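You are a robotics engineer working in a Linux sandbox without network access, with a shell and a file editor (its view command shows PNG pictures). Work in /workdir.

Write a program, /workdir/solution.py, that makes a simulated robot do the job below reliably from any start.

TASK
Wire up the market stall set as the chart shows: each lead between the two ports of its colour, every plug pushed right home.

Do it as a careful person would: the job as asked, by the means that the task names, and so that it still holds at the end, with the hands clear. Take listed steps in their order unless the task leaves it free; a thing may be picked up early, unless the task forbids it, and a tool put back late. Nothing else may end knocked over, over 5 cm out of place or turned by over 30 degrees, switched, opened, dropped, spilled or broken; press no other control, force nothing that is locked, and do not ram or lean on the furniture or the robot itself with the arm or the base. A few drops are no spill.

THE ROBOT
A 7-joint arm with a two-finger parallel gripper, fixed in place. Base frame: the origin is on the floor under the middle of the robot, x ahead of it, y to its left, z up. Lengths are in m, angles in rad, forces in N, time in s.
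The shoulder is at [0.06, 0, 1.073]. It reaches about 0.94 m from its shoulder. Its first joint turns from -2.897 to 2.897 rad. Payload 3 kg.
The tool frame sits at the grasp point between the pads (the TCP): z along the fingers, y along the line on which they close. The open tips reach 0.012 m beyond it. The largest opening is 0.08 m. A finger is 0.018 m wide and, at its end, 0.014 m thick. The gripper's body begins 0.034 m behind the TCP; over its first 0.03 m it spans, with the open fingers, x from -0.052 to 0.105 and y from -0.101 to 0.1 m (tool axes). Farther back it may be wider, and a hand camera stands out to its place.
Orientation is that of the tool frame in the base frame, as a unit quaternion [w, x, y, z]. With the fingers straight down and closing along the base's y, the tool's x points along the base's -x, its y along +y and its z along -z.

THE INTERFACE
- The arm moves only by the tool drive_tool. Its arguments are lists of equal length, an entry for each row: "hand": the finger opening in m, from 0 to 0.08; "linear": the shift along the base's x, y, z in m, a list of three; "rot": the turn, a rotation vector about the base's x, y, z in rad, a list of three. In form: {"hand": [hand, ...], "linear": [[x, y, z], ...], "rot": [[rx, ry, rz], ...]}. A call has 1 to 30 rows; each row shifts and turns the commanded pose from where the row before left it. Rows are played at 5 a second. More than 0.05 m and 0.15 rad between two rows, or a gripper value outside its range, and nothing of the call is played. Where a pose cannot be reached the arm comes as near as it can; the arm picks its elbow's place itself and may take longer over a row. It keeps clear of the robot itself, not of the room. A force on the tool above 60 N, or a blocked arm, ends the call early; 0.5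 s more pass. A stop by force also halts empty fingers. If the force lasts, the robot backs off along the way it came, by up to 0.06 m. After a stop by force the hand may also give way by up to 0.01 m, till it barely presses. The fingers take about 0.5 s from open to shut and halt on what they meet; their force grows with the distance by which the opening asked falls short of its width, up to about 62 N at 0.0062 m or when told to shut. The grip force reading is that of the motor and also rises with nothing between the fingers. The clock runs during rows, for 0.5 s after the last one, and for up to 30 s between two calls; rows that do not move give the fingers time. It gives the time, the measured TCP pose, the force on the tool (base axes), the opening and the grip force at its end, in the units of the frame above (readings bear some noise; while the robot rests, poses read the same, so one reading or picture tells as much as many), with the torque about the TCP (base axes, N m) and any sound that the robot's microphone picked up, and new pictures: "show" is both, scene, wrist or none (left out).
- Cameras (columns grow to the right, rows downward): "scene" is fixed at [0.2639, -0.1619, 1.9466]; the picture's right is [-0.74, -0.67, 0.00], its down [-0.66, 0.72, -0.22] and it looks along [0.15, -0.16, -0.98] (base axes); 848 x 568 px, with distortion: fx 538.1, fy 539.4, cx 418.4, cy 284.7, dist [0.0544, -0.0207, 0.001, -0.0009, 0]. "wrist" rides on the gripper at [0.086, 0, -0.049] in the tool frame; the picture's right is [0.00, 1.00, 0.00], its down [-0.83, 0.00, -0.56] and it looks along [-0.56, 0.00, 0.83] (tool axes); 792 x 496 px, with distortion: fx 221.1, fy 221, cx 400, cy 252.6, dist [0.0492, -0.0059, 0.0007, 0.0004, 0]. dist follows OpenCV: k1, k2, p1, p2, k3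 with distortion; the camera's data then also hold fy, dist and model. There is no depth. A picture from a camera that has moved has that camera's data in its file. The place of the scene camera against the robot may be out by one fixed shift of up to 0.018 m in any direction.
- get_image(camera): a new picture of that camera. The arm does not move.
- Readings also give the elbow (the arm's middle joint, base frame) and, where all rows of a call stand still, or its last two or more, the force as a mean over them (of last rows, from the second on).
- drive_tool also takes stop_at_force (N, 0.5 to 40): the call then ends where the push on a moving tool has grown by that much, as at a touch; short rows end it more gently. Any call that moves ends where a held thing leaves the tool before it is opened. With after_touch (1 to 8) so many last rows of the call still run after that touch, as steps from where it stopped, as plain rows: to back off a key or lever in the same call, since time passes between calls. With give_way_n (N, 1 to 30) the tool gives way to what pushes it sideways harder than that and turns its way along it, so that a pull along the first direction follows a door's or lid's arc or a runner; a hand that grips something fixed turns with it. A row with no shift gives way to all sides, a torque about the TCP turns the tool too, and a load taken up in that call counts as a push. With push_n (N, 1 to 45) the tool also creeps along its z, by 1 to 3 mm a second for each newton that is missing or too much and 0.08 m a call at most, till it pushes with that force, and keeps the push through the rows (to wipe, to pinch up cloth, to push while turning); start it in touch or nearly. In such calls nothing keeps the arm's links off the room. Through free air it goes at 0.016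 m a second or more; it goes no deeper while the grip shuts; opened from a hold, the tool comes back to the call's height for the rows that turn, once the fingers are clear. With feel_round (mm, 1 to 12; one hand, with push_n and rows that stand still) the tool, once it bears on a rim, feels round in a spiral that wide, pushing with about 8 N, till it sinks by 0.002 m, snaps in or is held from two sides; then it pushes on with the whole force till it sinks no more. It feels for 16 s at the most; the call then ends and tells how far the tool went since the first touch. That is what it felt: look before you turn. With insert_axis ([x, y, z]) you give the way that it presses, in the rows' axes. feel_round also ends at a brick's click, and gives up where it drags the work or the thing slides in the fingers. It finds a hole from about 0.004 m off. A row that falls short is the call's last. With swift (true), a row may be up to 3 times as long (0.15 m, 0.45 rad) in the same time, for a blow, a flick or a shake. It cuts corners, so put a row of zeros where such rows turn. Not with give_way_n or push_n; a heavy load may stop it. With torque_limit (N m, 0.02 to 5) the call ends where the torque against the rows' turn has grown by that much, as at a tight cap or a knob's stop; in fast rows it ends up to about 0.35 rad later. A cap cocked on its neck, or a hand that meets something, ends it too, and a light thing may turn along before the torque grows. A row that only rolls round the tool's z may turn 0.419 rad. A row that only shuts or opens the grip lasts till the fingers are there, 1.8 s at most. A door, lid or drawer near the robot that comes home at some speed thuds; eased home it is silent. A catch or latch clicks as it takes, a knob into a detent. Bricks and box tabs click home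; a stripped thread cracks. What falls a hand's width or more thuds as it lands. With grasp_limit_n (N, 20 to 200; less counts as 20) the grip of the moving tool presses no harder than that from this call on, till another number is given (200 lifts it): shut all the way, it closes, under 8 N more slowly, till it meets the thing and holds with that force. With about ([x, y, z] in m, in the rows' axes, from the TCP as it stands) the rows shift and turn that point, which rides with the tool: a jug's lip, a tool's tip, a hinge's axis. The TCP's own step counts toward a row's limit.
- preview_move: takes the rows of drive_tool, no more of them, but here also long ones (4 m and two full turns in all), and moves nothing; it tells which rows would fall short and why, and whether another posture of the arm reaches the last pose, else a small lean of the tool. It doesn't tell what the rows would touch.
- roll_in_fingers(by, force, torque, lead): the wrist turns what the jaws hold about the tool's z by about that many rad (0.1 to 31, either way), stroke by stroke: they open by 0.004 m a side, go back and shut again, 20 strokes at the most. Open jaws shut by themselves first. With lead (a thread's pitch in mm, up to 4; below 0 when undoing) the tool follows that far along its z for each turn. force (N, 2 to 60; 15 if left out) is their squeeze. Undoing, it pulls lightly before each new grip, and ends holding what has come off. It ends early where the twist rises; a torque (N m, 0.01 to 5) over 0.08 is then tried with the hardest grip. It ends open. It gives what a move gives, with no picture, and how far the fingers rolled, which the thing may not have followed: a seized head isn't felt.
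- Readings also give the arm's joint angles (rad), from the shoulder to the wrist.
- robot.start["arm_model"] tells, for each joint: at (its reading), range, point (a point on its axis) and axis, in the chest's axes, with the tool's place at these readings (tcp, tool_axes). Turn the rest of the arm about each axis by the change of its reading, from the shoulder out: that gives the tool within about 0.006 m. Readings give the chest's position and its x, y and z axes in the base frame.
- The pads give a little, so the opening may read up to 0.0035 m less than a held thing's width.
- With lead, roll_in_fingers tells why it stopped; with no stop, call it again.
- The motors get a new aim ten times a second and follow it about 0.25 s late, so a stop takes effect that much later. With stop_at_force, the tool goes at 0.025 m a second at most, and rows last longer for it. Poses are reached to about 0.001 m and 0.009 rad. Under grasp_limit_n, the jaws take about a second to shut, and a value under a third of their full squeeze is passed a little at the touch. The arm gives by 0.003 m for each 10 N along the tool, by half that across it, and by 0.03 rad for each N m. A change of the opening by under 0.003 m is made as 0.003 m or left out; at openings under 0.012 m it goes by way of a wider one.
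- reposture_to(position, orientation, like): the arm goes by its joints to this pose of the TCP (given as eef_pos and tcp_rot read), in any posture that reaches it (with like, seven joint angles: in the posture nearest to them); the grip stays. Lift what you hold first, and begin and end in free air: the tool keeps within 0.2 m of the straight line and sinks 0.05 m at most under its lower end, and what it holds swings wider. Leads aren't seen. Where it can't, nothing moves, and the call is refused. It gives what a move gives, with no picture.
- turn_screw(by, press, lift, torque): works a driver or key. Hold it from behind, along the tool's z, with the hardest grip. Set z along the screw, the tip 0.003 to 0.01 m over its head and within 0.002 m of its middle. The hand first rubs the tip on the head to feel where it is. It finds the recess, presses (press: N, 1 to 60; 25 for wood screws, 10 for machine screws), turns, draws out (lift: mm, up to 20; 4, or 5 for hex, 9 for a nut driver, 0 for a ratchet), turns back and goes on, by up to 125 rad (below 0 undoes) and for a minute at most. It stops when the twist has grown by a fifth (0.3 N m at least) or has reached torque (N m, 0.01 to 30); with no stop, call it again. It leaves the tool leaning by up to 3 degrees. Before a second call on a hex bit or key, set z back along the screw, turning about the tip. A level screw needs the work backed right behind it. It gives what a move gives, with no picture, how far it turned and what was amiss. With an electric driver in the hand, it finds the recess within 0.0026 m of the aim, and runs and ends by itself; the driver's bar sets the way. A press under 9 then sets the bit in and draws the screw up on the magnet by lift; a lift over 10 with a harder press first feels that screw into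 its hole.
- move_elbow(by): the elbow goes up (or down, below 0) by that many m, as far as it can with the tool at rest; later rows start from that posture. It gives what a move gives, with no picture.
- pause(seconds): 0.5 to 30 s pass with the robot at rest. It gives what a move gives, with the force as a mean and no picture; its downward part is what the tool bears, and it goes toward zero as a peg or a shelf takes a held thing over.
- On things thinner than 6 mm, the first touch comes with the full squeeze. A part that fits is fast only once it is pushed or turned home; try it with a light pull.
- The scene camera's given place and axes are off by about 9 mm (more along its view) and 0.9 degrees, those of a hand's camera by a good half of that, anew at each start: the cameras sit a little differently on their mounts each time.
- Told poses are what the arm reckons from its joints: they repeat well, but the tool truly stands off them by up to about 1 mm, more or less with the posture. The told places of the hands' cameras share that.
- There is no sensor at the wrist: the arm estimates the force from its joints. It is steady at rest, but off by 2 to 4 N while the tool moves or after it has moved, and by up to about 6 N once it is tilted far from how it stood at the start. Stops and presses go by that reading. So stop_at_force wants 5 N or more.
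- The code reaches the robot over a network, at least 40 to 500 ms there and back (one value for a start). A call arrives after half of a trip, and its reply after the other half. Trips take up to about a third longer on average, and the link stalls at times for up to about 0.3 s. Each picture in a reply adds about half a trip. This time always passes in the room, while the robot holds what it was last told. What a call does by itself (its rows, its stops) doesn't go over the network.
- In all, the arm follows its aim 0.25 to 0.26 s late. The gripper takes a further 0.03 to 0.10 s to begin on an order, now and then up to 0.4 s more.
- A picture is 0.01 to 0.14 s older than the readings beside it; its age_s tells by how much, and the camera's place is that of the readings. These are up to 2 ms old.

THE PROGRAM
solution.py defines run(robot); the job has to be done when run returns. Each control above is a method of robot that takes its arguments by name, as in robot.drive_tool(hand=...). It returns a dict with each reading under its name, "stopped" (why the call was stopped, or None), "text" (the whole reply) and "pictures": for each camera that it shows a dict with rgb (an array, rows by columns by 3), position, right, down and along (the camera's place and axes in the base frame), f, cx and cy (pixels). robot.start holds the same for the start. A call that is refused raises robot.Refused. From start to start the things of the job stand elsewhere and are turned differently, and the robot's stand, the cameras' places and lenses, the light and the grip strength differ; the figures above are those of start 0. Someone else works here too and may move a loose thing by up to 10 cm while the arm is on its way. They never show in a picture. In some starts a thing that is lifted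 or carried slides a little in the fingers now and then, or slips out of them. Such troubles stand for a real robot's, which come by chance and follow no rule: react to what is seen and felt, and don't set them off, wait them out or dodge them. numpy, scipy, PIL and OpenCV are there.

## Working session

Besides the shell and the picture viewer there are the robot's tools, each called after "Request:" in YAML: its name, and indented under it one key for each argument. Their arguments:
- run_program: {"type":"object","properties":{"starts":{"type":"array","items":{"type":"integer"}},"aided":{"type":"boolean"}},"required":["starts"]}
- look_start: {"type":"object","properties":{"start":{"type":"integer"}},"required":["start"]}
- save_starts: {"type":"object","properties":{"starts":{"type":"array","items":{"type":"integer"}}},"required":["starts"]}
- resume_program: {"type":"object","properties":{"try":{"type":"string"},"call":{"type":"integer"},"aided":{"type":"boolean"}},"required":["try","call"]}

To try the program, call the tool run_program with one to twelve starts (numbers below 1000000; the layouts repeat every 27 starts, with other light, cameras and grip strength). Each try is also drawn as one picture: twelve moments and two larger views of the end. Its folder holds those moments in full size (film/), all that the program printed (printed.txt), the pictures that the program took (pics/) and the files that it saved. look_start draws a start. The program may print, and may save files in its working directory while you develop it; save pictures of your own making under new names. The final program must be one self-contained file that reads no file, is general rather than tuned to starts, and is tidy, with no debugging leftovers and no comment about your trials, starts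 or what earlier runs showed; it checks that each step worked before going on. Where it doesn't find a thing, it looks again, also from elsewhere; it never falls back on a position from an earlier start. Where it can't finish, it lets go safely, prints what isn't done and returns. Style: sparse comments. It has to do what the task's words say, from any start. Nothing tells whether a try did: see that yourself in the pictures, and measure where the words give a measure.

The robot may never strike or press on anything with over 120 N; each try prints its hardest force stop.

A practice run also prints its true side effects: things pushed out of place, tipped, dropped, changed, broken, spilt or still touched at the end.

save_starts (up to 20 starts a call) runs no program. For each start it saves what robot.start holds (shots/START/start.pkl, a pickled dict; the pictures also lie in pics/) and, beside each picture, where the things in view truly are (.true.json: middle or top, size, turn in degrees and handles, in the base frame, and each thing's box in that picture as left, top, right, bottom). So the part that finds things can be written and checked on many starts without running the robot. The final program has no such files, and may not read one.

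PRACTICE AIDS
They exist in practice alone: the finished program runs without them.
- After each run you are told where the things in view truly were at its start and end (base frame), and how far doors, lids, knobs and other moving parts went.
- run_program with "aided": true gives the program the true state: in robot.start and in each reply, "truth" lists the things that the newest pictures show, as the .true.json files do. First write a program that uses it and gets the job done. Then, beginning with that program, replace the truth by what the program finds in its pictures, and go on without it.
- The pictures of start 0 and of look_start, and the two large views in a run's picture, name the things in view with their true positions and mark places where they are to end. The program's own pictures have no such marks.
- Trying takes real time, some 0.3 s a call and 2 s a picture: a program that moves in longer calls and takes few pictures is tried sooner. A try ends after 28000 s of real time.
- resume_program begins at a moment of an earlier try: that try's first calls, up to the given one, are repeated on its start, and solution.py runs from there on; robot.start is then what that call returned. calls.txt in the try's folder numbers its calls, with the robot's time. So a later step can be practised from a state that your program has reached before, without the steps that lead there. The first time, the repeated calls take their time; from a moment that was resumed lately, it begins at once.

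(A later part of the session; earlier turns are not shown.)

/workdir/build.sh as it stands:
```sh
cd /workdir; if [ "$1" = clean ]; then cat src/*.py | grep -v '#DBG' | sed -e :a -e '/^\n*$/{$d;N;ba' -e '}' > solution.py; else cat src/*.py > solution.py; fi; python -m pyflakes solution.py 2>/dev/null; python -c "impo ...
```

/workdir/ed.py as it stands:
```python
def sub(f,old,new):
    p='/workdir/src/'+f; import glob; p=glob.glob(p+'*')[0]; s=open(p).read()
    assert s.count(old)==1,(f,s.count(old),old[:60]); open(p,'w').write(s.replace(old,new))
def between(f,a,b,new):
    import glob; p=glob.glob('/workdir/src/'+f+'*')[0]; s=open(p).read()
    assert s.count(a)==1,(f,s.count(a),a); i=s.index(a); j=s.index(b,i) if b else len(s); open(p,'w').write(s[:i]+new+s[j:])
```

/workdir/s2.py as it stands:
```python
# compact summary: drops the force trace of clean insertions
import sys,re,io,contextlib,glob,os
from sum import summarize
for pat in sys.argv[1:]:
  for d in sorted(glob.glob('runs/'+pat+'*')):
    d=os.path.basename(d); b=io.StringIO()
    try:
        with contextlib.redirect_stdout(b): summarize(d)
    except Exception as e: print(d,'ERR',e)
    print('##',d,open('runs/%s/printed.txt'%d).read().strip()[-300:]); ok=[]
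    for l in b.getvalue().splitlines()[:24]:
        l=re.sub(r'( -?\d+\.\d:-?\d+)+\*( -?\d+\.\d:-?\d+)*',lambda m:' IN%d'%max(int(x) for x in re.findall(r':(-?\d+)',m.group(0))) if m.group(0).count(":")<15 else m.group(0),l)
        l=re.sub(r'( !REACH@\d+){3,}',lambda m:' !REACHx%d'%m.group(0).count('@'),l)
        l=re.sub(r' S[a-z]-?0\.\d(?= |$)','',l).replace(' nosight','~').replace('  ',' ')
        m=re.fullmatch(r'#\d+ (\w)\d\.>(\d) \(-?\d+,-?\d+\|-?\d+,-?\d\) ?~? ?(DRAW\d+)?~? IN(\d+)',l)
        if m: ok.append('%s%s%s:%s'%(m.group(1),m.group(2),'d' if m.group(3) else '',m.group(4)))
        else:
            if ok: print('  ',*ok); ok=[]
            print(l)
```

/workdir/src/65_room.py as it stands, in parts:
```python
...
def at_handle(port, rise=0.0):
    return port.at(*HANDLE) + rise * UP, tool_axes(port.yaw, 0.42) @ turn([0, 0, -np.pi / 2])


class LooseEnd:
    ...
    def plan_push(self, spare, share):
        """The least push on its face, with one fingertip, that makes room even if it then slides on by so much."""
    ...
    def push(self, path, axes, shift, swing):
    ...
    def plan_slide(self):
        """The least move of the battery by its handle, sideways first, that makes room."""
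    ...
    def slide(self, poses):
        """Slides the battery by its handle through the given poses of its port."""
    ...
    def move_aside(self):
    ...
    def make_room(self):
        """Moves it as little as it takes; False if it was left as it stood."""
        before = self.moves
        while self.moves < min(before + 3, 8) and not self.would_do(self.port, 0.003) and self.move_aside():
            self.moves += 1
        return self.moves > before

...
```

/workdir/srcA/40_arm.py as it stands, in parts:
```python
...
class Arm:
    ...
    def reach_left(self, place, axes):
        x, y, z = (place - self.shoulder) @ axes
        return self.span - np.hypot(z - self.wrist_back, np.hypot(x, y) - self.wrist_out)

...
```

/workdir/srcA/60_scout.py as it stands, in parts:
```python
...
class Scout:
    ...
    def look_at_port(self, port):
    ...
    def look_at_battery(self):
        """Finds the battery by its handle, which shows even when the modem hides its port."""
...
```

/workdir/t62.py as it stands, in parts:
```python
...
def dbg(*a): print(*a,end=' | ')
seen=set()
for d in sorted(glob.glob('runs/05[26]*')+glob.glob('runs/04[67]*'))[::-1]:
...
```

```bash
cd /workdir && grep -A9 "^slide" runs/055_start2033/dbg.txt | cut -c1-190; sed -i 's/^def dbg(\*a): print(\*a,end=" | ")//; s/^seen=set()/import lib; lib.dbg=dbg; seen=set()/' t62.py; python t62.py
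```

```text
slide 0.0 -0.03 20.053522829578814
   preview every row is in reach
   #21 t=112.1 [ 0.826  -0.3305  0.9498] err [-0.3 -0.4  0.5] F [-1.2  1.7 -0.4] w 0.0451 0.0   
   #22 t=115.1 [ 0.8478 -0.3419  0.8944] err [-0.2 -0.3 -0.1] F [-0.2  3.2  0.7] w 0.0451 0.1   
   #23 t=116.7 [ 0.8473 -0.3415  0.8939] err [-0.7  0.1 -0.6] F [-2.79  1.9   0.81] w 0.0138 45.6   
   #24 t=120.3 [ 0.8486 -0.3588  0.8938] err [ 0.5  2.7 -6.7] F [  0.62   7.26 -11.16] w 0.0138 46.6   
   #25 t=121.8 [ 0.8485 -0.3587  0.8938] err [-0.1  0.1 -0.7] F [-1.9  5.1  0. ] w 0.0138 46.1   
   #26 t=123.2 [ 0.8486 -0.3588  0.8947] err [-0.  -0.   0.2] F [-1.35  3.13 -2.31] w 0.0449 0.1   
   #27 t=128.4 [ 0.5629 -0.3215  1.0161] err [ 0.4  0.5 -0.4] F [ 0.7 -0.7 -0.1] w 0.0449 0.1   
   #28 t=137.9 [ 0.6582 -0.315   0.8361] err [-0.4 -0.4 -0.4] F [-0.56  0.92  1.21] w 0.0797 0.1 P  
26 [  54. -351.] -2 push b 6 -0.3 -103 3 14 | tap 0.02 reach -0.065 0s
22 [  49. -361.] -23 push b 14 -0.3 -103 8 14 | tap 0.02 reach -0.105 0s
19 [  54. -360.] -14 push b 10 -0.3 -103 5 14 | tap 0.02 reach 0.056 0s
7 [  93. -313.] -24 reach 0.019 1s
7 [-47. 436.] 4 push d 6 -0.3 -50 2 14 | reach -0.079 0s
2 [  57. -333.] -15 push b 22 -0.3 -103 12 14 | tap 0.02 reach -0.065 1s
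12 [-39. 444.] -2 push d 6 0.0 -50 2 14 | reach 0.006 0s
10 [ -59. -354.] 0 push b 14 -0.3 -103 8 14 | tap 0.02 reach 0.127 0s
8 [  79. -309.] -21 push b 42 -0.3 -103 23 4 | tap 0.02 reach -0.022 1s
5 [  54. -338.] -18 push b 22 -0.3 -103 12 14 | tap 0.02 reach -0.027 1s
4 [ 28. 455.] 8 reach -0.093 0s
0 [  60. -352.] -9 push b 10 -0.3 -103 5 14 | tap 0.02 reach 0.045 0s
```

```bash
cd /workdir && python - <<'E'
from ed import *
between('65','''    def move_aside(self):''','''    def make_room(self):''','''    def move_aside(self):
        """A short push comes first, then the battery's handle, and a long push only where there is no other way."""
        by_handle = self.port.device == "battery" and self.arm.reach_left(*at_handle(self.port)) > 0.003
        for spare, share in [(0.014, 0.75), (0.004, 1.05)][:2 - by_handle]:
            if not self.too_heavy and (plan := self.plan_push(spare, share)):
                self.push(*plan)
                return True
        if not (by_handle and self.scout.look_at_battery()):
            return False
        if poses := self.plan_slide():
            self.slide(poses)
        self.scout.look_at_port(self.port)
        return True

''')
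E
sh build.sh; python lint.py | grep -v "unused local"
```

```text
2052 solution.py
undefined set()
unused set()
unread attrs {'score', 'off', 'grown'}
long lines 0
```

Request:
run_program:
  starts: [2032,2027,2035,2033]
  aided: true

```text
start 2032: the program ran to its end; ended at 1481 s after 468 calls; force stops 0; side effects: none; picture: runs/058_start2032/film.png
truly, at the start (base frame, m): orange lead middle [0.672, 0.229, 0.734]; orange plug middle [0.805, 0.24, 0.738], turned -105.0 degrees; orange plug middle [0.77, 0.158, 0.738], turned -101.0 degrees; blue lead middle [0.638, 0.146, 0.735]; blue plug middle [0.756, 0.1, 0.735], turned -131.0 degrees; blue plug middle [0.697, 0.037, 0.736], turned -131.0 degrees; green lead middle [0.595, 0.078, 0.733]; green plug middle [0.678, -0.017, 0.735], turned -159.0 degrees; green plug middle [0.598, -0.048, 0.735], turned -159.0 degrees; yellow lead middle [0.421, -0.127, 0.733]; yellow plug middle [0.539, -0.173, 0.738], turned -131.0 degrees; yellow plug middle [0.484, -0.239, 0.738], turned -134.0 degrees; red lead middle [0.402, -0.15, 0.734]; red plug middle [0.513, -0.206, 0.736], turned -134.0 degrees; red plug middle [0.453, -0.268, 0.736], turned -137.0 degrees
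truly, at the end (base frame, m): orange lead middle [0.784, 0.177, 0.748]; orange plug middle [0.906, 0.185, 0.77], turned -120.0 degrees; orange plug middle [0.871, 0.063, 0.77], turned -124.0 degrees; blue lead middle [0.717, 0.035, 0.75]; blue plug middle [0.839, 0.012, 0.77], turned -126.0 degrees; blue plug middle [0.773, -0.082, 0.77], turned -125.0 degrees; green lead middle [0.594, -0.143, 0.75]; green plug middle [0.738, -0.131, 0.77], turned -125.0 degrees; green plug middle [0.635, -0.279, 0.77], turned -125.0 degrees; yellow lead middle [0.552, -0.212, 0.748]; yellow plug middle [0.705, -0.182, 0.77], turned -124.0 degrees; yellow plug middle [0.577, -0.366, 0.77], turned -125.0 degrees; red lead middle [0.453, -0.415, 0.75]; red plug middle [0.541, -0.414, 0.771], turned -125.0 degrees; red plug middle [0.563, -0.515, 0.77], turned -138.0 degrees; battery pack middle [0.608, -0.628, 0.814], turned -139.0 degrees
Not done: no plug is home in the printer's orange port.

start 2027: the program ran to its end; ended at 949 s after 329 calls; force stops 0; side effects: none; picture: runs/058_start2027/film.png
truly, at the start (base frame, m): orange lead middle [0.576, 0.464, 0.749]; orange plug middle [0.703, 0.462, 0.754], turned -111.0 degrees; orange plug middle [0.673, 0.381, 0.754], turned -111.0 degrees; blue lead middle [0.534, 0.227, 0.749]; blue plug middle [0.634, 0.303, 0.751], turned -72.0 degrees; blue plug middle [0.66, 0.221, 0.751], turned -72.0 degrees; green lead middle [0.557, 0.046, 0.749]; green plug middle [0.669, 0.105, 0.751], turned -82.0 degrees; green plug middle [0.68, 0.019, 0.751], turned -82.0 degrees; yellow lead middle [0.572, -0.078, 0.749]; yellow plug middle [0.695, -0.046, 0.754], turned -95.0 degrees; yellow plug middle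 [0.687, -0.132, 0.754], turned -95.0 degrees; red lead middle [0.507, -0.255, 0.749]; red plug middle [0.605, -0.176, 0.752], turned -71.0 degrees; red plug middle [0.633, -0.257, 0.752], turned -71.0 degrees
truly, at the end (base frame, m): orange lead middle [0.648, 0.403, 0.765]; orange plug middle [0.752, 0.471, 0.786], turned -94.0 degrees; orange plug middle [0.777, 0.331, 0.787], turned -96.0 degrees; blue lead middle [0.648, 0.225, 0.766]; blue plug middle [0.77, 0.272, 0.786], turned -96.0 degrees; blue plug middle [0.757, 0.158, 0.786], turned -96.0 degrees; green lead middle [0.63, 0.023, 0.765]; green plug middle [0.751, 0.098, 0.786], turned -96.0 degrees; green plug middle [0.731, -0.08, 0.786], turned -100.0 degrees; yellow lead middle [0.629, -0.055, 0.767]; yellow plug middle [0.747, 0.038, 0.786], turned -96.0 degrees; yellow plug middle [0.723, -0.186, 0.786], turned -96.0 degrees; red lead middle [0.636, -0.31, 0.765]; red plug middle [0.714, -0.246, 0.786], turned -96.0 degrees; red plug middle [0.781, -0.348, 0.786], turned -98.0 degrees; stall till middle [0.856, 0.087, 0.875], turned -96.0 degrees

start 2035: the program ran to its end; ended at 931 s after 307 calls; force stops 0; side effects: none; picture: runs/058_start2035/film.png
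truly, at the start (base frame, m): orange lead middle [0.515, 0.455, 0.74]; orange plug middle [0.642, 0.466, 0.745], turned -105.0 degrees; orange plug middle [0.62, 0.383, 0.745], turned -105.0 degrees; blue lead middle [0.511, 0.202, 0.74]; blue plug middle [0.613, 0.276, 0.742], turned -74.0 degrees; blue plug middle [0.637, 0.193, 0.742], turned -74.0 degrees; green lead middle [0.478, 0.062, 0.74]; green plug middle [0.588, 0.124, 0.742], turned -81.0 degrees; green plug middle [0.601, 0.039, 0.742], turned -81.0 degrees; yellow lead middle [0.467, -0.161, 0.74]; yellow plug middle [0.585, -0.135, 0.745], turned -99.0 degrees; yellow plug middle [0.572, -0.22, 0.745], turned -99.0 degrees; red lead middle [0.301, -0.07, 0.737]; red plug middle [0.426, -0.085, 0.743], turned -116.0 degrees; red plug middle [0.386, -0.162, 0.743], turned -117.0 degrees
truly, at the end (base frame, m): orange lead middle [0.589, 0.397, 0.756]; orange plug middle [0.725, 0.44, 0.777], turned -88.0 degrees; orange plug middle [0.684, 0.316, 0.777], turned -98.0 degrees; blue lead middle [0.553, 0.214, 0.756]; blue plug middle [0.673, 0.257, 0.777], turned -98.0 degrees; blue plug middle [0.662, 0.145, 0.777], turned -99.0 degrees; green lead middle [0.528, 0.012, 0.756]; green plug middle [0.653, 0.085, 0.777], turned -99.0 degrees; green plug middle [0.623, -0.095, 0.777], turned -98.0 degrees; yellow lead middle [0.523, -0.072, 0.757]; yellow plug middle [0.645, 0.026, 0.777], turned -99.0 degrees; yellow plug middle [0.61, -0.199, 0.777], turned -99.0 degrees; red lead middle [0.464, -0.281, 0.756]; red plug middle [0.6, -0.258, 0.777], turned -98.0 degrees; red plug middle [0.555, -0.347, 0.777], turned -97.0 degrees; stall till middle [0.757, 0.069, 0.866], turned -99.0 degrees

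start 2033: the program ran to its end; ended at 1429 s after 451 calls; force stops 0; side effects: none; picture: runs/058_start2033/film.png
truly, at the start (base frame, m): orange lead middle [0.405, 0.346, 0.738]; orange plug middle [0.514, 0.412, 0.744], turned -79.0 degrees; orange plug middle [0.532, 0.328, 0.744], turned -79.0 degrees; blue lead middle [0.507, 0.326, 0.742]; blue plug middle [0.636, 0.36, 0.741], turned -112.0 degrees; blue plug middle [0.603, 0.28, 0.741], turned -112.0 degrees; green lead middle [0.445, 0.108, 0.739]; green plug middle [0.555, 0.169, 0.741], turned -81.0 degrees; green plug middle [0.569, 0.084, 0.741], turned -81.0 degrees; yellow lead middle [0.413, -0.041, 0.739]; yellow plug middle [0.523, 0.032, 0.744], turned -71.0 degrees; yellow plug middle [0.534, -0.052, 0.744], turned -73.0 degrees; red lead middle [0.458, -0.167, 0.739]; red plug middle [0.585, -0.181, 0.742], turned -119.0 degrees; red plug middle [0.544, -0.258, 0.742], turned -117.0 degrees
truly, at the end (base frame, m): orange lead middle [0.618, 0.476, 0.754]; orange plug middle [0.742, 0.526, 0.776], turned -102.0 degrees; orange plug middle [0.723, 0.387, 0.776], turned -96.0 degrees; blue lead middle [0.6, 0.248, 0.759]; blue plug middle [0.715, 0.328, 0.776], turned -96.0 degrees; blue plug middle [0.704, 0.214, 0.776], turned -96.0 degrees; green lead middle [0.577, 0.075, 0.755]; green plug middle [0.698, 0.154, 0.776], turned -95.0 degrees; green plug middle [0.679, -0.025, 0.776], turned -96.0 degrees; yellow lead middle [0.573, -0.008, 0.755]; yellow plug middle [0.693, 0.094, 0.776], turned -96.0 degrees; yellow plug middle [0.67, -0.13, 0.776], turned -96.0 degrees; red lead middle [0.578, -0.244, 0.755]; red plug middle [0.662, -0.19, 0.776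], turned -96.0 degrees; red plug middle [0.72, -0.293, 0.776], turned -100.0 degrees; battery pack middle [0.827, -0.353, 0.82], turned -100.0 degrees
Not done: no plug is home in the battery's red port.
```

```bash
cd /workdir && python s2.py 058 | cut -c1-300; wc -l src/*; ls runs | tail -8
```

```text
## 058_start2027 
#53 r0.>9 (-94,-285|25,1) h(1.3 m0.6) 1.0:2 2.0:5 3.5:8 4.1:10 4.4:11 6.2:10 7.9:10 8.3:11 10.1:12 10.5:12 11.1:9 11.9:10 11.5:-0 11.4:1 11.4:1 Sr4.4 TAP
   r8d:23 g4:17 g6d:22 b3:17 b2:22
#191 o0.>0 (-103,437|-14,1) DRAW20 1.6:0 3.0:3 3.6:4 6.3:6 7.4:8 7.3:10 8.0:11 8.9:13 10.3:10 10.6:9 11.0:9 11.2:13 11.6:11* 11.8:14 12.9:15 12.9:23
   o1:12 y7:23
#263 y0 !REACH@263 UNW.>5 (-55,-69|8,3) D48/c4 DRAW90 SHIFTc [-214.  6.]
#276 y1.>5 (-120,-96|9,3) D26/c4 DRAW41 SHIFTc [-167.  3.]
   y5:20
#309 i0 So1.5 So1.2 END oobbgygyrr 949.4 318
## 058_start2032 Not done: no plug is home in the printer's orange port.
#39 o0.>0 (-174,422|18,0) h(1.2 m0.5) IN13
#61 o0.>1 push d 10 0.0 -50 3 14
#69 o1.>1 (-146,332|19,4) h(2.5 m0.3) 0.9:5 3.3:3 5.6:3 5.7:3 5.6:-1 5.6:-2 5.6:-1 So7.4 7.4:3 8.1:6 So6.0 8.3:6 8.3:6 So5.9 8.7:8 8.7:8 So5.5
   r9:16
#146 r0.>8 (-175,-97|74,-0) DRAW25 1.3:2 2.1:2 3.8:6 4.6:9 5.8:15 6.1:19 9.8:17* 10.6:22 12.6:23 12.9:27 16.2:23 17.0:18 17.4:21 17.6:17 17.8:15
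   b3:17
#197 b0.>2 (-102,312|8,1 m0.6) D89/c4 DRAW90 SHIFTc [-235. 215.] touch
   b2d:24 y7:22 y5:18 g6:24
#292 g0.>4 (-120,137|52,2) D47/c4 DRAW43 SHIFTc [-167.  85.]
   g4:18
#323 i0 !REACH@323 UNW So5.6 So5.6 8.2:4 8.5:8 So5.4 8.5:8 8.5:8 So5.3 8.0:7 8.0:7 So5.4
#364 i0 So5.2 So5.2 8.6:6 So5.3 8.3:6 8.3:6 So5.1 8.3:5 So5.2
#400 i0 So5.2 So5.3 8.5:6 8.4:8 8.6:7 So5.1 8.3:6 So5.1 8.6:6 8.7:8 So5.0 handle 0.7091748714447021 0.0 [ 0.192008 handle 0.7122012376785278 -15.9999999999 Sr-1.0 END o?bbgygyrr 1481.1 455
## 058_start2033 Not done: no plug is home in the battery's red port.
   o0:16
#56 o0.>1 (-177,239|-69,3) D16/b4 DRAW31 SHIFTb [-127. 339.]
   o1:26 r8:27
#110 r0.>9 (-126,-346|-16,1) h(1.9 m0.7) 1.1:5 1.5:7 3.8:7 5.5:8 5.9:8 6.5:10 8.4:10 8.7:12 10.3:10 12.0:9 12.0:12 12.0:-3 11.9:-2 12.0:-1 Sr4.6 TAP Sr1.8 8.0:-1 8.2:-1 8.2:-1 8.2:-2 Sr1.6 8.2:0 8.0:2 8.1:-0 8.2:0 Sr2.3
   g4:16 g6:26 b3:16 b2:27 y7:25
#273 y0.>5 (-177,-59|25,0 m0.8) D34/c4 DRAW41 SHIFTc [-167. -11.]
#283 y1.>5 (-138,16|51,5) h(1.9 m0.7) IN18
#306 i0 Sr1.0 Sr2.0 8.1:-0 7.7:-2 8.0:1 7.7:-0 Sr2.0 8.4:-1 8.4:-3 8.2:-0 8.4:-3 Sr2.1 7.7:1 7.6:-1 7.6:1 7.6:1 Sr1.8
#350 i0 Sr1.3 Sr1.7 8.0:-0 8.2:-0 8.0:-1 8.2:1 Sr1.9 8.3:-0 8.3:-2 8.3:0 8.3:-0 Sr2.0 8.1:0 7.8:-3 8.2:1 8.2:1 Sr2.5
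#394 i0 Sr1.4 Sr2.2 7.6:-0 7.8:-0 7.6:-2 7.6:-0 Sr2.0 8.3:1 8.2:0 8.4:-0 8.2:1 Sr2.4 7.4:-1 7.4:-2 7.3:0 7.4:-2 Sr2.5 END oobbgygyr? 1429.3 439
## 058_start2035 
   g6d:33 g4:16
#83 b0.>3 (-41,187|24,1) Dkk4/Dkk4 IN13
   b2:27
#122 o0.>0 (-77,458|-6,2) ~ 1.3:1 2.9:4 4.0:3 6.8:3 8.3:7 8.7:8 9.2:8 9.4:-2 9.2:-4 9.2:-3 So3.5 IN17
   o1:28 y7:27
#202 y0.>5 (-48,-145|-1,3) ~~~ L IN11
#223 r0.>9 (-239,-200|-19,3) 1.1:1 1.9:2 2.1:5 3.3:6 4.4:8 4.9:10 5.0:12 5.8:13 7.2:11 7.8:11 8.1:12 8.3:10* 8.5:12 9.6:15 9.6:19
#249 r0.>8 push b 18 0.0 17 -6 14
#265 r1.>8 (-202,-128|69,0) h(-1.6 m0.4) 1.2:1 1.9:3 2.1:7 2.3:12 4.1:11 5.1:16 6.8:22 8.8:21* 10.1:25 10.2:29 10.2:32 10.4:31 10.5:30 10.7:30 10.7:29
#291 i0 Sr1.3 END oobbgygyrr 930.9 298
   226 src/10_core.py
    89 src/20_ports.py
    92 src/25_calib.py
    25 src/30_leads.py
   199 src/35_plugs.py
   202 src/40_arm.py
   199 src/50_survey.py
   161 src/60_scout.py
   201 src/65_room.py
   130 src/70_socket.py
   444 src/75_fitter.py
    59 src/80_job.py
    25 src/90_dbg.py
  2052 total
056_start2047
056_start2051
057_start2027
057_start2032
058_start2027
058_start2032
058_start2033
058_start2035
```

```bash
cd /workdir && cat src/75_fitter*
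```

```text
# ---------------------------------------------------------------- plugging

# plug: how the plug will lie in the fingers, for a grip from which it can go into its port
Grip = namedtuple("Grip", "place axes opening width plug")


def cable_between(left, right):
    """Roughly how a lead lies between its left and its right plug."""
    share = np.linspace(0, 1, 50)[:, None]
    weights = np.hstack([(1 - share) ** 3, 3 * share * (1 - share) ** 2, 3 * share ** 2 * (1 - share), share ** 3])
    for pull in np.arange(0.05, 0.3, 0.01):
        points = weights @ [left.at(0), left.at(-pull) + 0.02 * left.axes[:, 1],
                            right.at(-pull) - 0.02 * right.axes[:, 1], right.at(0)]
        if np.linalg.norm(np.diff(points, axis=0), axis=1).sum() > LEAD_LENGTH:
            break
    return points


class Nook:
    """A lying plug and what is round it, as a steep and a close view show them."""

    def __init__(self, scout, plug, views):
        self.arm, self.stall = scout.arm, scout.stall
        self.others = [other for other in scout.lying if other is not plug]
        seen = fit_plug(plug, views, LYING)
        dbg("  plug", np.round(self.stall.local(seen.place) * 1e3 - [0, 0, plug.kind.height * 500], 1), np.round(np.degrees(wrap(seen.angles - [self.stall.yaw, 0, 0])), 1), round(seen.match, 2))  #DBG
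        # Shade under a plug makes it seem to dip a little.
        rise = seen.place[2] - self.stall.level - plug.kind.height / 2
        pitch = seen.angles[1] * (rise > 0.0014 and not -0.035 < seen.angles[1] < 0.08)
        height = self.stall.level + (plug.kind.height + BODY * abs(pitch)) / 2
        self.plug = Plug(plug.colour, np.r_[seen.place[:2], height], [seen.yaw, pitch, 0])
        self.trace = trace_cable(views[0], self.plug, self.stall.level)
        own = [seen.corners(0.0012), seen.tail(0.0025)]
        own += [point + CORNERS * [0.008, CABLE + 0.003, CABLE + 0.002] @ frame(yaw).T for point, yaw in self.trace]
        self.layers = {view: lead_layers(view, plug.colour, own) for view in views}

    def clutter(self, points):
        """Which points hold a piece of a lead. Low down one lead may hide another; higher up the colours must agree."""
        values = []
        for view, layers in self.layers.items():
            uv = view.project(points)
            shown = view.shows(uv)[:, None]
            column, row = np.int32(np.round(uv) * shown).T
            values.append(np.where(shown, layers[row, column], -1))
        held = np.all(values, 0) & (np.max(values, 0) > 0)
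        return np.where(points[:, 2] < self.stall.level + 0.015, held[:, -1], held[:, :-1].any(1))

    def squared(self, skew, hold):
        """The plug once fingers that close at this angle to it have turned it their way and squeezed it ahead."""
        plug, pivot = self.plug, hold.along + 0.005 + 0.01 * abs(skew)
        middle = plug.at(pivot) + turn(skew * UP) @ (plug.at(BODY / 2 + 0.01 * abs(skew)) - plug.at(pivot))
        return Plug(plug.colour, middle, plug.angles + [skew, 0, 0])

    def grips(self, hold):
        """The grips that can plug it in, then those that can only move it."""
        def grip(point, yaw, tilt, lift, width):
            yaw += np.pi * (abs(wrap(yaw - bearing(point - self.arm.shoulder))) > 1.9)
            place = np.r_[point[:2], self.stall.level + lift + finger_drop(tilt)]
            return Grip(place, tool_axes(yaw, tilt), max(width + SPARE_OPENING, 0.013), width, None)

        plug, width, over_cable = self.plug, self.plug.kind.width, CABLE + 0.001
        holds = [hold._replace(roll=0.0)]
        if hold.along > 0 and plug.kind.height > 2.5 * CABLE:
            holds.append(Hold(hold.tilt, hold.along + 0.001, over_cable))
        astray = wrap(self.stall.yaw - plug.yaw)
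        for skew, way in itertools.product(np.copysign(1, astray) * np.array([0, 0.25, 0.5, -0.3, 0.7]), holds):
            if abs(astray - skew) < 1.7:
                held = self.squared(skew, way)
                yield Grip(*hold_pose(held, way), width + SPARE_OPENING + 0.021 * abs(skew), width, held)
        for tilt in (0.1, 0.5):
            for lift, along in itertools.product((0.002, over_cable), (0.012, 0.022, 0.003)):
                yield grip(plug.at(along), plug.yaw, tilt, lift, width)
            for point, yaw in self.trace[2::3]:
                yield grip(point, yaw, tilt - 0.05, 0.0004, CABLE)

    def room_for(self, place, axes, opening=0.024):
        hand = np.r_[HAND, finger_points(opening)]
        return min(self.stall.hand_room(place + np.outer([0, 0.02, 0.04], UP), axes, hand), self.arm.reach_left(place, axes))

    def in_jaws(self, place, axes, opening):
        """How much of the leads lies under or between the open fingers, or under the hand."""
        half = opening / 2 + 0.013
        jaws = place + lattice(np.linspace(-0.009, 0.009, 7), np.arange(-half, half, 0.002),
                               np.linspace(-0.004, 0.012, 7)) @ axes.T
        clears_cable = jaws[:, 2].min() > self.stall.level + CABLE
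        jaws = jaws[jaws[:, 2] > self.stall.level + 0.0015] + clears_cable * CABLE / 2 * UP
        hand = place + np.r_[HAND, finger_points(opening)] @ axes.T
        hanging = lattice(np.arange(-0.02, 0.012, 0.003), np.arange(0.01 - half, half - 0.01, 0.002),
                          np.arange(0.016, 0.045, 0.003))
        hanging = np.r_[place[:2], self.stall.level] + hanging @ frame(bearing(np.cross(axes[:, 1], UP))).T
        return self.clutter(np.r_[jaws, hanging]).sum() + 100 * sum(other.gap(hand) < 0.002 for other in self.others)

    def choose_grip(self, hold, misses):
        """The first grip with room for the hand and nothing else in the jaws, or the least hampered."""
        rated = [(max(self.in_jaws(*grip[:3]), 4), order, grip) for order, grip in enumerate(self.grips(hold))
                 if self.room_for(*grip[:3]) > 0.003]
        dbg("  grips", *["%s%d" % ("D" + "k" * int((g.opening - g.width - 0.005) / 0.005) if g.plug else "c" if g.width == CABLE else "b", c) for c, _, g in (rated[:1] + sorted(rated)[misses ** 2 % len(rated):][:1] if rated else [])], "trace", len(self.trace))  #DBG
        return sorted(rated)[misses ** 2 % len(rated)][2] if rated else None

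    def way_out(self, grip):
        """How far to draw the plug back so that nothing lies over it ahead of the fingers."""
        plug = self.plug
        held = (grip.place - plug.place) @ plug.axes[:, 0]
        tip = BODY / 2 + plug.kind.nose
        above = lattice(np.arange(held, tip + 0.003, 0.002), np.arange(-0.014, 0.015, 0.004), np.arange(0.003, 0.04, 0.002))
        found = above[self.clutter(plug.place + above @ plug.axes.T)]
        return min(tip - np.percentile(found[:, 0], 10) + 0.012, 0.09) if len(found) > 3 else 0.0

    def laid_at(self, grip, spot):
        """The tool's pose with the plug laid down on a spot, turned to face the devices."""
        azimuth = bearing(spot - self.arm.shoulder)
        twist = wrap(bearing(np.cross(grip.axes[:, 1], UP)) - azimuth)
        turned = frame(np.clip(twist + wrap(self.stall.yaw - (grip.plug or self.plug).yaw), -1.9, 1.9) - twist)
        return np.r_[(spot + turned @ (grip.place - self.plug.place))[:2], grip.place[2] + 0.0015], turned @ grip.axes

    def free_spot(self, grip, port):
        """A bare place near by and near the port, where the plug can be taken up again."""
        stall, plug = self.stall, self.plug
        drawn = grip.place - self.way_out(grip) * heading(plug.yaw)
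        round_it = lattice(np.arange(-0.04, 0.03, 0.003), np.arange(-0.033, 0.034, 0.003), (0.002, 0.008, 0.016, 0.024))
        fingers = lattice(*[np.arange(-0.015, 0.016, 0.003)] * 2, np.arange(-0.006, 0.025, 0.004))
        sprung = stall.yaw + np.clip(0.7 * wrap(plug.yaw - stall.yaw), -0.9, 0.9)
        fast_ends = [mate.at(-BODY) for mate in stall.ports if mate.colour == plug.colour and mate.filled]
        spots = []
        for ahead, left in lattice(np.arange(-0.25, -0.06, 0.025), np.arange(-0.1, 0.101, 0.025)):
            spot = stall.at(ahead, stall.local(plug.place)[1] + left, plug.kind.height / 2)
            laid = self.laid_at(grip, spot)
            again = [hold_pose(Plug(plug.colour, spot, [yaw, 0, 0]), TABLE_HOLDS[0]) for yaw in (stall.yaw, sprung)]
            way = np.linalg.norm(spot - plug.place)
            if way < 0.02 or self.room_for(*laid) < 0.008:
                continue
            trouble = (sum(self.room_for(*pose) < 0.012 for pose in again)
                       + sum(other.gap(again[0][0] + HAND @ again[0][1].T) < 0.004 for other in self.others)
                       + self.clutter(np.r_[spot[:2], stall.level] + round_it @ stall.axes.T).sum() / 50
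                       + self.clutter(drawn + 0.025 * heading(bearing(laid[0] - drawn)) + fingers).sum() / 80
                       + 10 * max(0.42 - np.linalg.norm((spot - self.arm.shoulder)[:2]), 0)
                       + 100 * sum(max(np.linalg.norm(spot - end) - 0.72 * LEAD_LENGTH, 0) for end in fast_ends))
            spots.append((trouble + way + 1.5 * np.linalg.norm((spot - port.at(-0.12))[:2]), len(spots), laid))
        return min(spots)[2] if spots else (drawn + 0.0015 * UP, grip.axes)


class Fitter(Scout):
    def __init__(self, arm, stall):
        super().__init__(arm, stall)
        self.ends, self.misses = {}, Counter()

    def loose(self, colour):
        return sorted((plug for plug in self.lying if plug.colour == colour), key=lambda p: -self.stall.local(p.place)[1])

    def next_lead(self, colours):
        """The first lead of the order in which the fewest plugs and cables have another lead across them."""
        def harm(ends, plugs):
            if len(ends) < 2:
                return 0.0
            cable = cable_between(*ends)
            gaps = [np.linalg.norm((cable - plug.at(0.005))[:, :2], axis=1).min() for plug in plugs]
            return np.exp(-np.square(gaps) / 0.035 ** 2).sum()

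        def seated(colour):
            return [Plug(colour, p.at(-BODY / 2), [p.yaw, 0, 0]) for p in self.stall.ports if p.colour == colour]

        cost = {(a, b): harm(seated(a), self.loose(b)) + 0.8 * harm(self.loose(b), self.loose(a))
                + 1.5 * ((b, a) in self.overlaps) for a, b in itertools.permutations(colours, 2)}
        orders = itertools.permutations(colours)
        return min(orders, key=lambda order: sum(map(cost.get, itertools.combinations(order, 2))))[0]

    def find_plugs(self, colour):
        def all_found():
            return len(self.loose(colour)) >= len(self.stall.free(colour))

        self.sweep(lambda: self.loose(colour))
        if known := self.loose(colour):
            self.look_down(np.mean([plug.place for plug in known], 0) - 0.045 * self.stall.axes[:, 1] * (len(known) == 1))
        self.sweep(all_found)
        self.sweep(all_found, (0.45, 0.17, -0.17, -0.42), -0.1)
        return self.loose(colour)

    def moves(self, plugs, ports):
        """Plugs with their ports, left to left. First comes an open port near by, unless the way crosses the other plug."""
        def left(thing):
            return self.stall.local(thing.place)[1]

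        if len(plugs) < 2:
            return [(plugs[0], min(ports, key=lambda port: abs(left(port) - left(plugs[0]))))]
        inward = [left(plugs[0]) - left(ports[0]), left(ports[1]) - left(plugs[1])]
        cost = [np.linalg.norm(plug.place - port.place) + 10 * max(way - 0.02, 0) - 0.3 * has_room(self.arm, port, 0.001)
                for plug, port, way in zip(plugs, ports, inward)]
        return [(plugs[i], ports[i]) for i in np.argsort(cost)]

    def pick(self, grip, onward):
        """Takes hold, provided that the arm can go on from there through the onward poses."""
        arm = self.arm
        # Coming with a little more lean than the grip needs lets the arm turn its wrist over in good time.
        above = (grip.place + 0.02 * UP, grip.axes @ turn([0, -0.08 * bool(grip.plug), 0]))
        rest = [grip[:2], *onward]
        if not arm.can_follow(self.route(*above) + rest):
            self.unwind(grip.place)
            if not arm.can_follow(self.route(*above) + rest):
                return False
        if arm.follow(self.route(*above), hand=grip.opening, step=0.025):
            free = arm.force[2]
            arm.go(grip.place + (arm.aim - arm.place) * [1, 1, 0.5], grip.axes, step=0.005, stop_at_force=12)
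            if arm.place[2] - grip.place[2] < 0.004:
                if arm.force[2] - free > 5:
                    arm.go(arm.place + 0.0005 * UP)
                arm.shut(PLUG_SQUEEZE)
                if max(grip.width - 0.0035, EMPTY) < arm.width < max(grip.width + 0.005, grip.opening - 0.006):
                    return True
        self.let_go()
        return False

    def let_go(self):
        arm = self.arm
        across, along = arm.aim_axes.T[1:]
        arm.go(hand=min(max(arm.width, CABLE) + 0.009, 0.08), rest=2)
        arm.carried = arm.carried[:0]
        arm.go(arm.aim + 0.03 * (UP - across * across[2]) - 0.02 * along, step=0.02)

    def lay_down(self, place, axes):
        """If a cable goes taut on the way, the plug is put down short of the place."""
        arm = self.arm
        if arm.width > EMPTY:
            if not arm.follow(self.route(place + 0.02 * UP, axes), step=0.02, stop_at_force=TAUT):
                place = np.r_[(arm.place + 0.02 * heading(bearing(arm.force)))[:2], place[2]]
            arm.go(place, step=0.005, stop_at_force=8)
        self.let_go()

    def mouth_of(self, port, patches):
        """The port as one view shows it, which shares the errors of the arm's present posture."""
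        shifts, weights = [], []
        mates = self.stall.on(*(SCREWED_DOWN if port.device in SCREWED_DOWN else [port.device]))
        for patch, mate in itertools.product(patches, mates):
            eye, rays = mate.local(patch["view"].place), patch["view"].rays(patch["quad"]) @ mate.axes
            shift = (eye - rays * eye[0] / rays[:, :1]).mean(0)
            most = 0.003 if port.device in SCREWED_DOWN else 0.0015
            if np.linalg.norm(shift) < most and abs(mate.local(patch["pose"][:3])[0]) < 4 * most:
                shifts.append(shift)
                weights.append(1 / (0.04 ** 2 + eye[1] ** 2) ** 2)
        dbg("  sight", [np.round(s[1:] * 1e3, 2).tolist() for s in shifts], [np.round(port.local(p["pose"][:3]) * 1e3, 1).tolist() for p in patches if np.linalg.norm(p["pose"][:3] - port.place) < 0.04])  #DBG
        return port.moved(port.at(*np.average(shifts, 0, weights))) if shifts else None

    def carry_to(self, port, held, hold):
        """Brings the held plug in sight of its port, with its cable hanging off to one side, and finds the mouth."""
        arm, kind = self.arm, KINDS[port.colour]
        axes = tool_axes(port.yaw, hold.tilt)
        loop = np.mean([p.place for p in self.lying + self.stall.ports if p.colour == port.colour and p is not port], 0)
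        patches = []
        for left in np.copysign(1, port.local(loop)[1]) * np.array([0.04, -0.04, 0.085, -0.085]):
            place = port.at(-BODY / 2 - kind.nose - 0.025, left, 0.036) - axes @ held
            while arm.clearance(place, axes) < 0.012 or arm.reach_left(place, axes) < 0.008:
                place = place - 0.01 * port.axes[:, 0]
            arrived = arm.follow(self.route(place, axes), step=0.02, look=True, stop_at_force=TAUT)
            if not arrived or arm.width < kind.width - 0.003 or arm.is_snagged(port.colour):
                return None
            seen = find_patches(arm.view)
            patches += seen
            if mouth := self.mouth_of(port, seen):
                return mouth
            if port.device not in SCREWED_DOWN and self.place_loose(port, patches, 2):
                return port
        return port if port.device in SCREWED_DOWN else None

    def slip_of(self, colour, held, hold):
        """How far the held plug seems to have slid in the fingers, in tool axes; small amounts are not to be trusted."""
        arm = self.arm
        axes = arm.axes @ tool_axes(0.0, hold.tilt).T
        expected = arm.place + arm.axes @ held
        seen = max((fit_plug(Plug(colour, expected + rise * UP, [bearing(axes[:, 0]), 0, 0]), [arm.picture()], HELD)
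                    for rise in (0, 0.004, -0.004)), key=lambda fit: fit.match)
        rise = seen.place[2] - expected[2]
        dbg("  held", np.round((seen.place - expected) @ axes * 1e3, 2), np.round(np.degrees(seen.angles[1:]), 1), round(seen.match, 2))  #DBG
        return rise * UP @ arm.axes * (abs(rise) > 0.0016 and seen.match > (0.55 if abs(rise) < 0.0028 else 0.75))

    def insert(self, held, port, hold):
        """Carries the held plug to its port and pushes it in; False if it is still in the hand or lost."""
        arm = self.arm
        mouth = self.carry_to(port, held, hold)
        if not mouth:
            return False
        ahead = tool_axes(0.0, hold.tilt)[0]
        tip = held + self.slip_of(port.colour, held, hold) + (BODY / 2 + KINDS[port.colour].nose) * ahead
        socket = Socket(arm, mouth, tip, hold)
        if not socket.enter():
            return False
        port.home = port.snapped = socket.push_home(FIRM_PUSH)
        if not (port.home or socket.holds()):
            socket.leave()
            return False
        arm.go(arm.place)
        self.let_go()
        port.filled, port.roll = True, hold.roll
        if not port.home:
            self.check(port)
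        return True

    def press(self, port, plug, most):
        """Takes a plug that stands out of its port and presses it in."""
        arm = self.arm
        hold = best_hold(arm, port, PRESS_HOLDS)[0]
        place, axes = hold_pose(plug, hold)
        above = place + 0.025 * frame(port.yaw, 0, hold.roll)[:, 2] - 0.004 * port.axes[:, 0]
        if min(arm.clearance(place, axes), arm.clearance(above, axes)) > -0.001:
            if self.travel(above, axes, hand=plug.kind.width + 0.01, look=True):
                arm.go(place + (arm.aim - arm.place), axes, step=0.005, stop_at_force=10)
                arm.shut(PLUG_SQUEEZE)
            if abs(arm.width - plug.kind.width) < 0.003:
                socket = Socket(arm, port, (plug.at(BODY + plug.kind.nose) - arm.place) @ arm.axes, hold)
                socket.advance(socket.usual_push)
                if arm.snapped or not port.snapped:
                    port.snapped = socket.push_home(most)
                else:
                    socket.settle(rocking=True)
                port.pressed, port.roll = socket.peak > 8, hold.roll
                arm.go(arm.place)
            self.let_go()

    def tap_pose(self, port, plug):
        """The hand with its fingertips at the plug's back, and how far it has room to go on from there."""
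        def room(axes):
            place = plug.at(0) - axes @ (FINGERTIP * [1, 0, 1])
            rise = max(self.stall.level + 0.003 - place[2] - (HAND @ axes[2]).min(), 0)
            place = place + rise * UP
            free = [way for way in np.arange(0, 0.022, 0.002) if rise < 0.004
                    and self.stall.hand_room([place + way * port.axes[:, 0]], axes, supposed=port.moved(None)) > 0]
            return place, axes, max(free, default=0)

        leans = itertools.product((0.55, 0.66, 0.78), ROLLS)
        return max((room(tool_axes(port.yaw, *lean)) for lean in leans), key=lambda pose: pose[2])

    def tap(self, port, plug):
        """A device that slides off under a steady push is too slow to get away from a light tap on the plug's back."""
        arm, inward = self.arm, port.axes[:, 0]
        place, axes, room = self.tap_pose(port, plug)
        if room < 0.011:
            return False
        arm.sounds = ""
        if (self.travel(place - 0.008 * inward - 0.03 * axes[:, 2], axes, hand=0.022, look=True)
                and arm.go(place - 0.005 * inward, step=0.005, stop_at_force=10)):
            arm.go(hand=2 * CABLE, rest=2)
            arm.go(place - 0.03 * inward, step=0.008)
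            for way in np.minimum([0.05, 0.057, 0.064], 0.037 + 1.35 * room):
                rows = np.round([[*(share * way * inward), 0, 0, 0, arm.hand] for share in (1, -1, 0)], 4)
                if not arm.snapped: dbg("  TAP")  #DBG
                if arm.snapped or not arm.play(rows, swift=True):
                    break
            port.snapped = arm.snapped
        self.let_go()
        return True

    def check(self, port):
        """Looks closely at a port, and presses home a plug that stands out of it."""
        for most in (FIRM_PUSH, FIRM_PUSH, 1.3 * FIRM_PUSH, None):
            plug, gap = self.seated(port, [self.look_at_seat(port, left) for left in (0.06, -0.06)])
            if plug is None:
                return port.vacate()
            port.filled, port.home = True, gap < port.allowed_gap and (port.snapped or not most)
            if port.home or not most:
                return None
            if not self.make_room(port, 0.0):
                port.filled = False
                slides_off = port.device in self.stall.slippery and not port.snapped and gap > SEAT_GAP
                if not (slides_off and self.tap(port, plug)):
                    self.press(port, plug, most)
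                port.filled = True

    def make_room(self, port, margin):
        return port.colour in self.ends and not has_room(self.arm, port, margin) and self.ends[port.colour].make_room()

    def look_closely(self, plug, insist):
        stall = self.stall
        if np.linalg.norm(plug.place - self.steep_view.place) > 0.24:
            self.steep_view = self.look_from(plug.place + stall.axes @ [-0.015, -0.045, 0.11], stall.yaw, 0.05)
        yaw = stall.yaw + np.clip(wrap(plug.yaw - stall.yaw), -1.4, 1.4)
        close_view = self.look_from(plug.at(0) + (CARRY_HEIGHT - 0.005) * UP, yaw, 0.5, hand=0.04)
        if insist or fit_plug(plug, [close_view], LYING).match > 0.25:
            return Nook(self, plug, [self.steep_view, close_view])
        return None

    def fit_one(self, plugs, ports, failures):
        """One go at one plug of a lead."""
        for plug, port in self.moves(plugs, ports)[::-1 if failures // 3 % 2 else 1]:
            dbg("  port", self.stall.ports.index(port))  #DBG
            if failures < 2 and self.make_room(port, 0.001 if port.device == "drawer" else 0.003):
                return
            nook = self.look_closely(plug, insist=failures % 2)
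            if nook is None:
                return
            hold = best_hold(self.arm, port, TABLE_HOLDS)[0]
            if grip := nook.choose_grip(hold, self.misses[port]):
                self.handle(plug, port, nook, hold, grip)
                return

    def handle(self, plug, port, nook, hold, grip):
        """Takes a plug into its port, or else to where it can be taken better."""
        arm = self.arm
        before_port = hold_pose(Plug(port.colour, port.at(-0.035), [port.yaw, 0, 0]), hold)
        onward = before_port if grip.plug else nook.free_spot(grip, port)
        draw = -nook.way_out(grip) * heading(nook.plug.yaw)
        self.misses[port] += 1
        if not self.pick(grip, [(grip.place + draw + rise * UP, grip.axes) for rise in (0.002, 0.06)] + [onward]):
            return
        taken = grip.plug or nook.plug
        held = (taken.place - arm.place) @ arm.axes * [1, 0, 1]
        arm.carried = (np.r_[taken.corners(), [taken.at(BODY + plug.kind.nose)]] - arm.place) @ arm.axes
        if draw.any(): dbg("  DRAW%.0f" % (np.linalg.norm(draw) * 1e3))  #DBG
        if draw.any() and not arm.go(arm.aim + draw + 0.002 * UP, step=0.008, stop_at_force=TAUT) and arm.held_back:
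            arm.go(arm.aim + 0.015 * heading(nook.plug.yaw), step=0.005)
            self.let_go()
            return
        self.misses[port], lifted_from = 0, (arm.aim, arm.aim_axes)
        if grip.plug and abs(arm.width + PAD_GIVE - grip.width) < 0.001:
            if self.insert(held, port, hold):
                self.lying.remove(plug)
                return
            dbg("  FAIL")  #DBG
        if grip.plug:
            onward = lifted_from if arm.is_snagged(plug.colour) else nook.free_spot(grip, port)
        place, axes = onward
        dbg("  SHIFT" + ("c" if grip.width == CABLE else "b"), np.round(self.stall.local(place)[:2] * 1e3))  #DBG
        self.lay_down(place, axes)
        plug.place = place + axes @ grip.axes.T @ (plug.place - grip.place)
        if grip.plug and port.device not in SCREWED_DOWN:
            self.look_at_port(port)

    def fit_lead(self, colour):
        failures = 0
        while failures < 8 and (ports := self.stall.free(colour)):
            dbg("==", colour, failures, "t=%.0f" % self.arm.reply["time"])  #DBG
            plugs = self.find_plugs(colour)
            if not plugs:
                return
            self.fit_one(plugs, ports, failures)
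            failures = failures + 1 if self.stall.free(colour) == ports else 0

    def inspect(self, ports):
        stall = self.stall
        ports = sorted(ports, key=lambda port: -stall.local(port.place)[1] * stall.local(self.arm.aim)[1])
        views = [self.look_at_seat(port, 0.0) for port in ports[:-1:2] + ports[-1:]]
        for port in ports:
            nearest = sorted(views, key=lambda view: np.linalg.norm(view.place - port.place))[:2]
            if self.seated(port, nearest)[1] > port.allowed_gap or not port.home:
                self.check(port)
```

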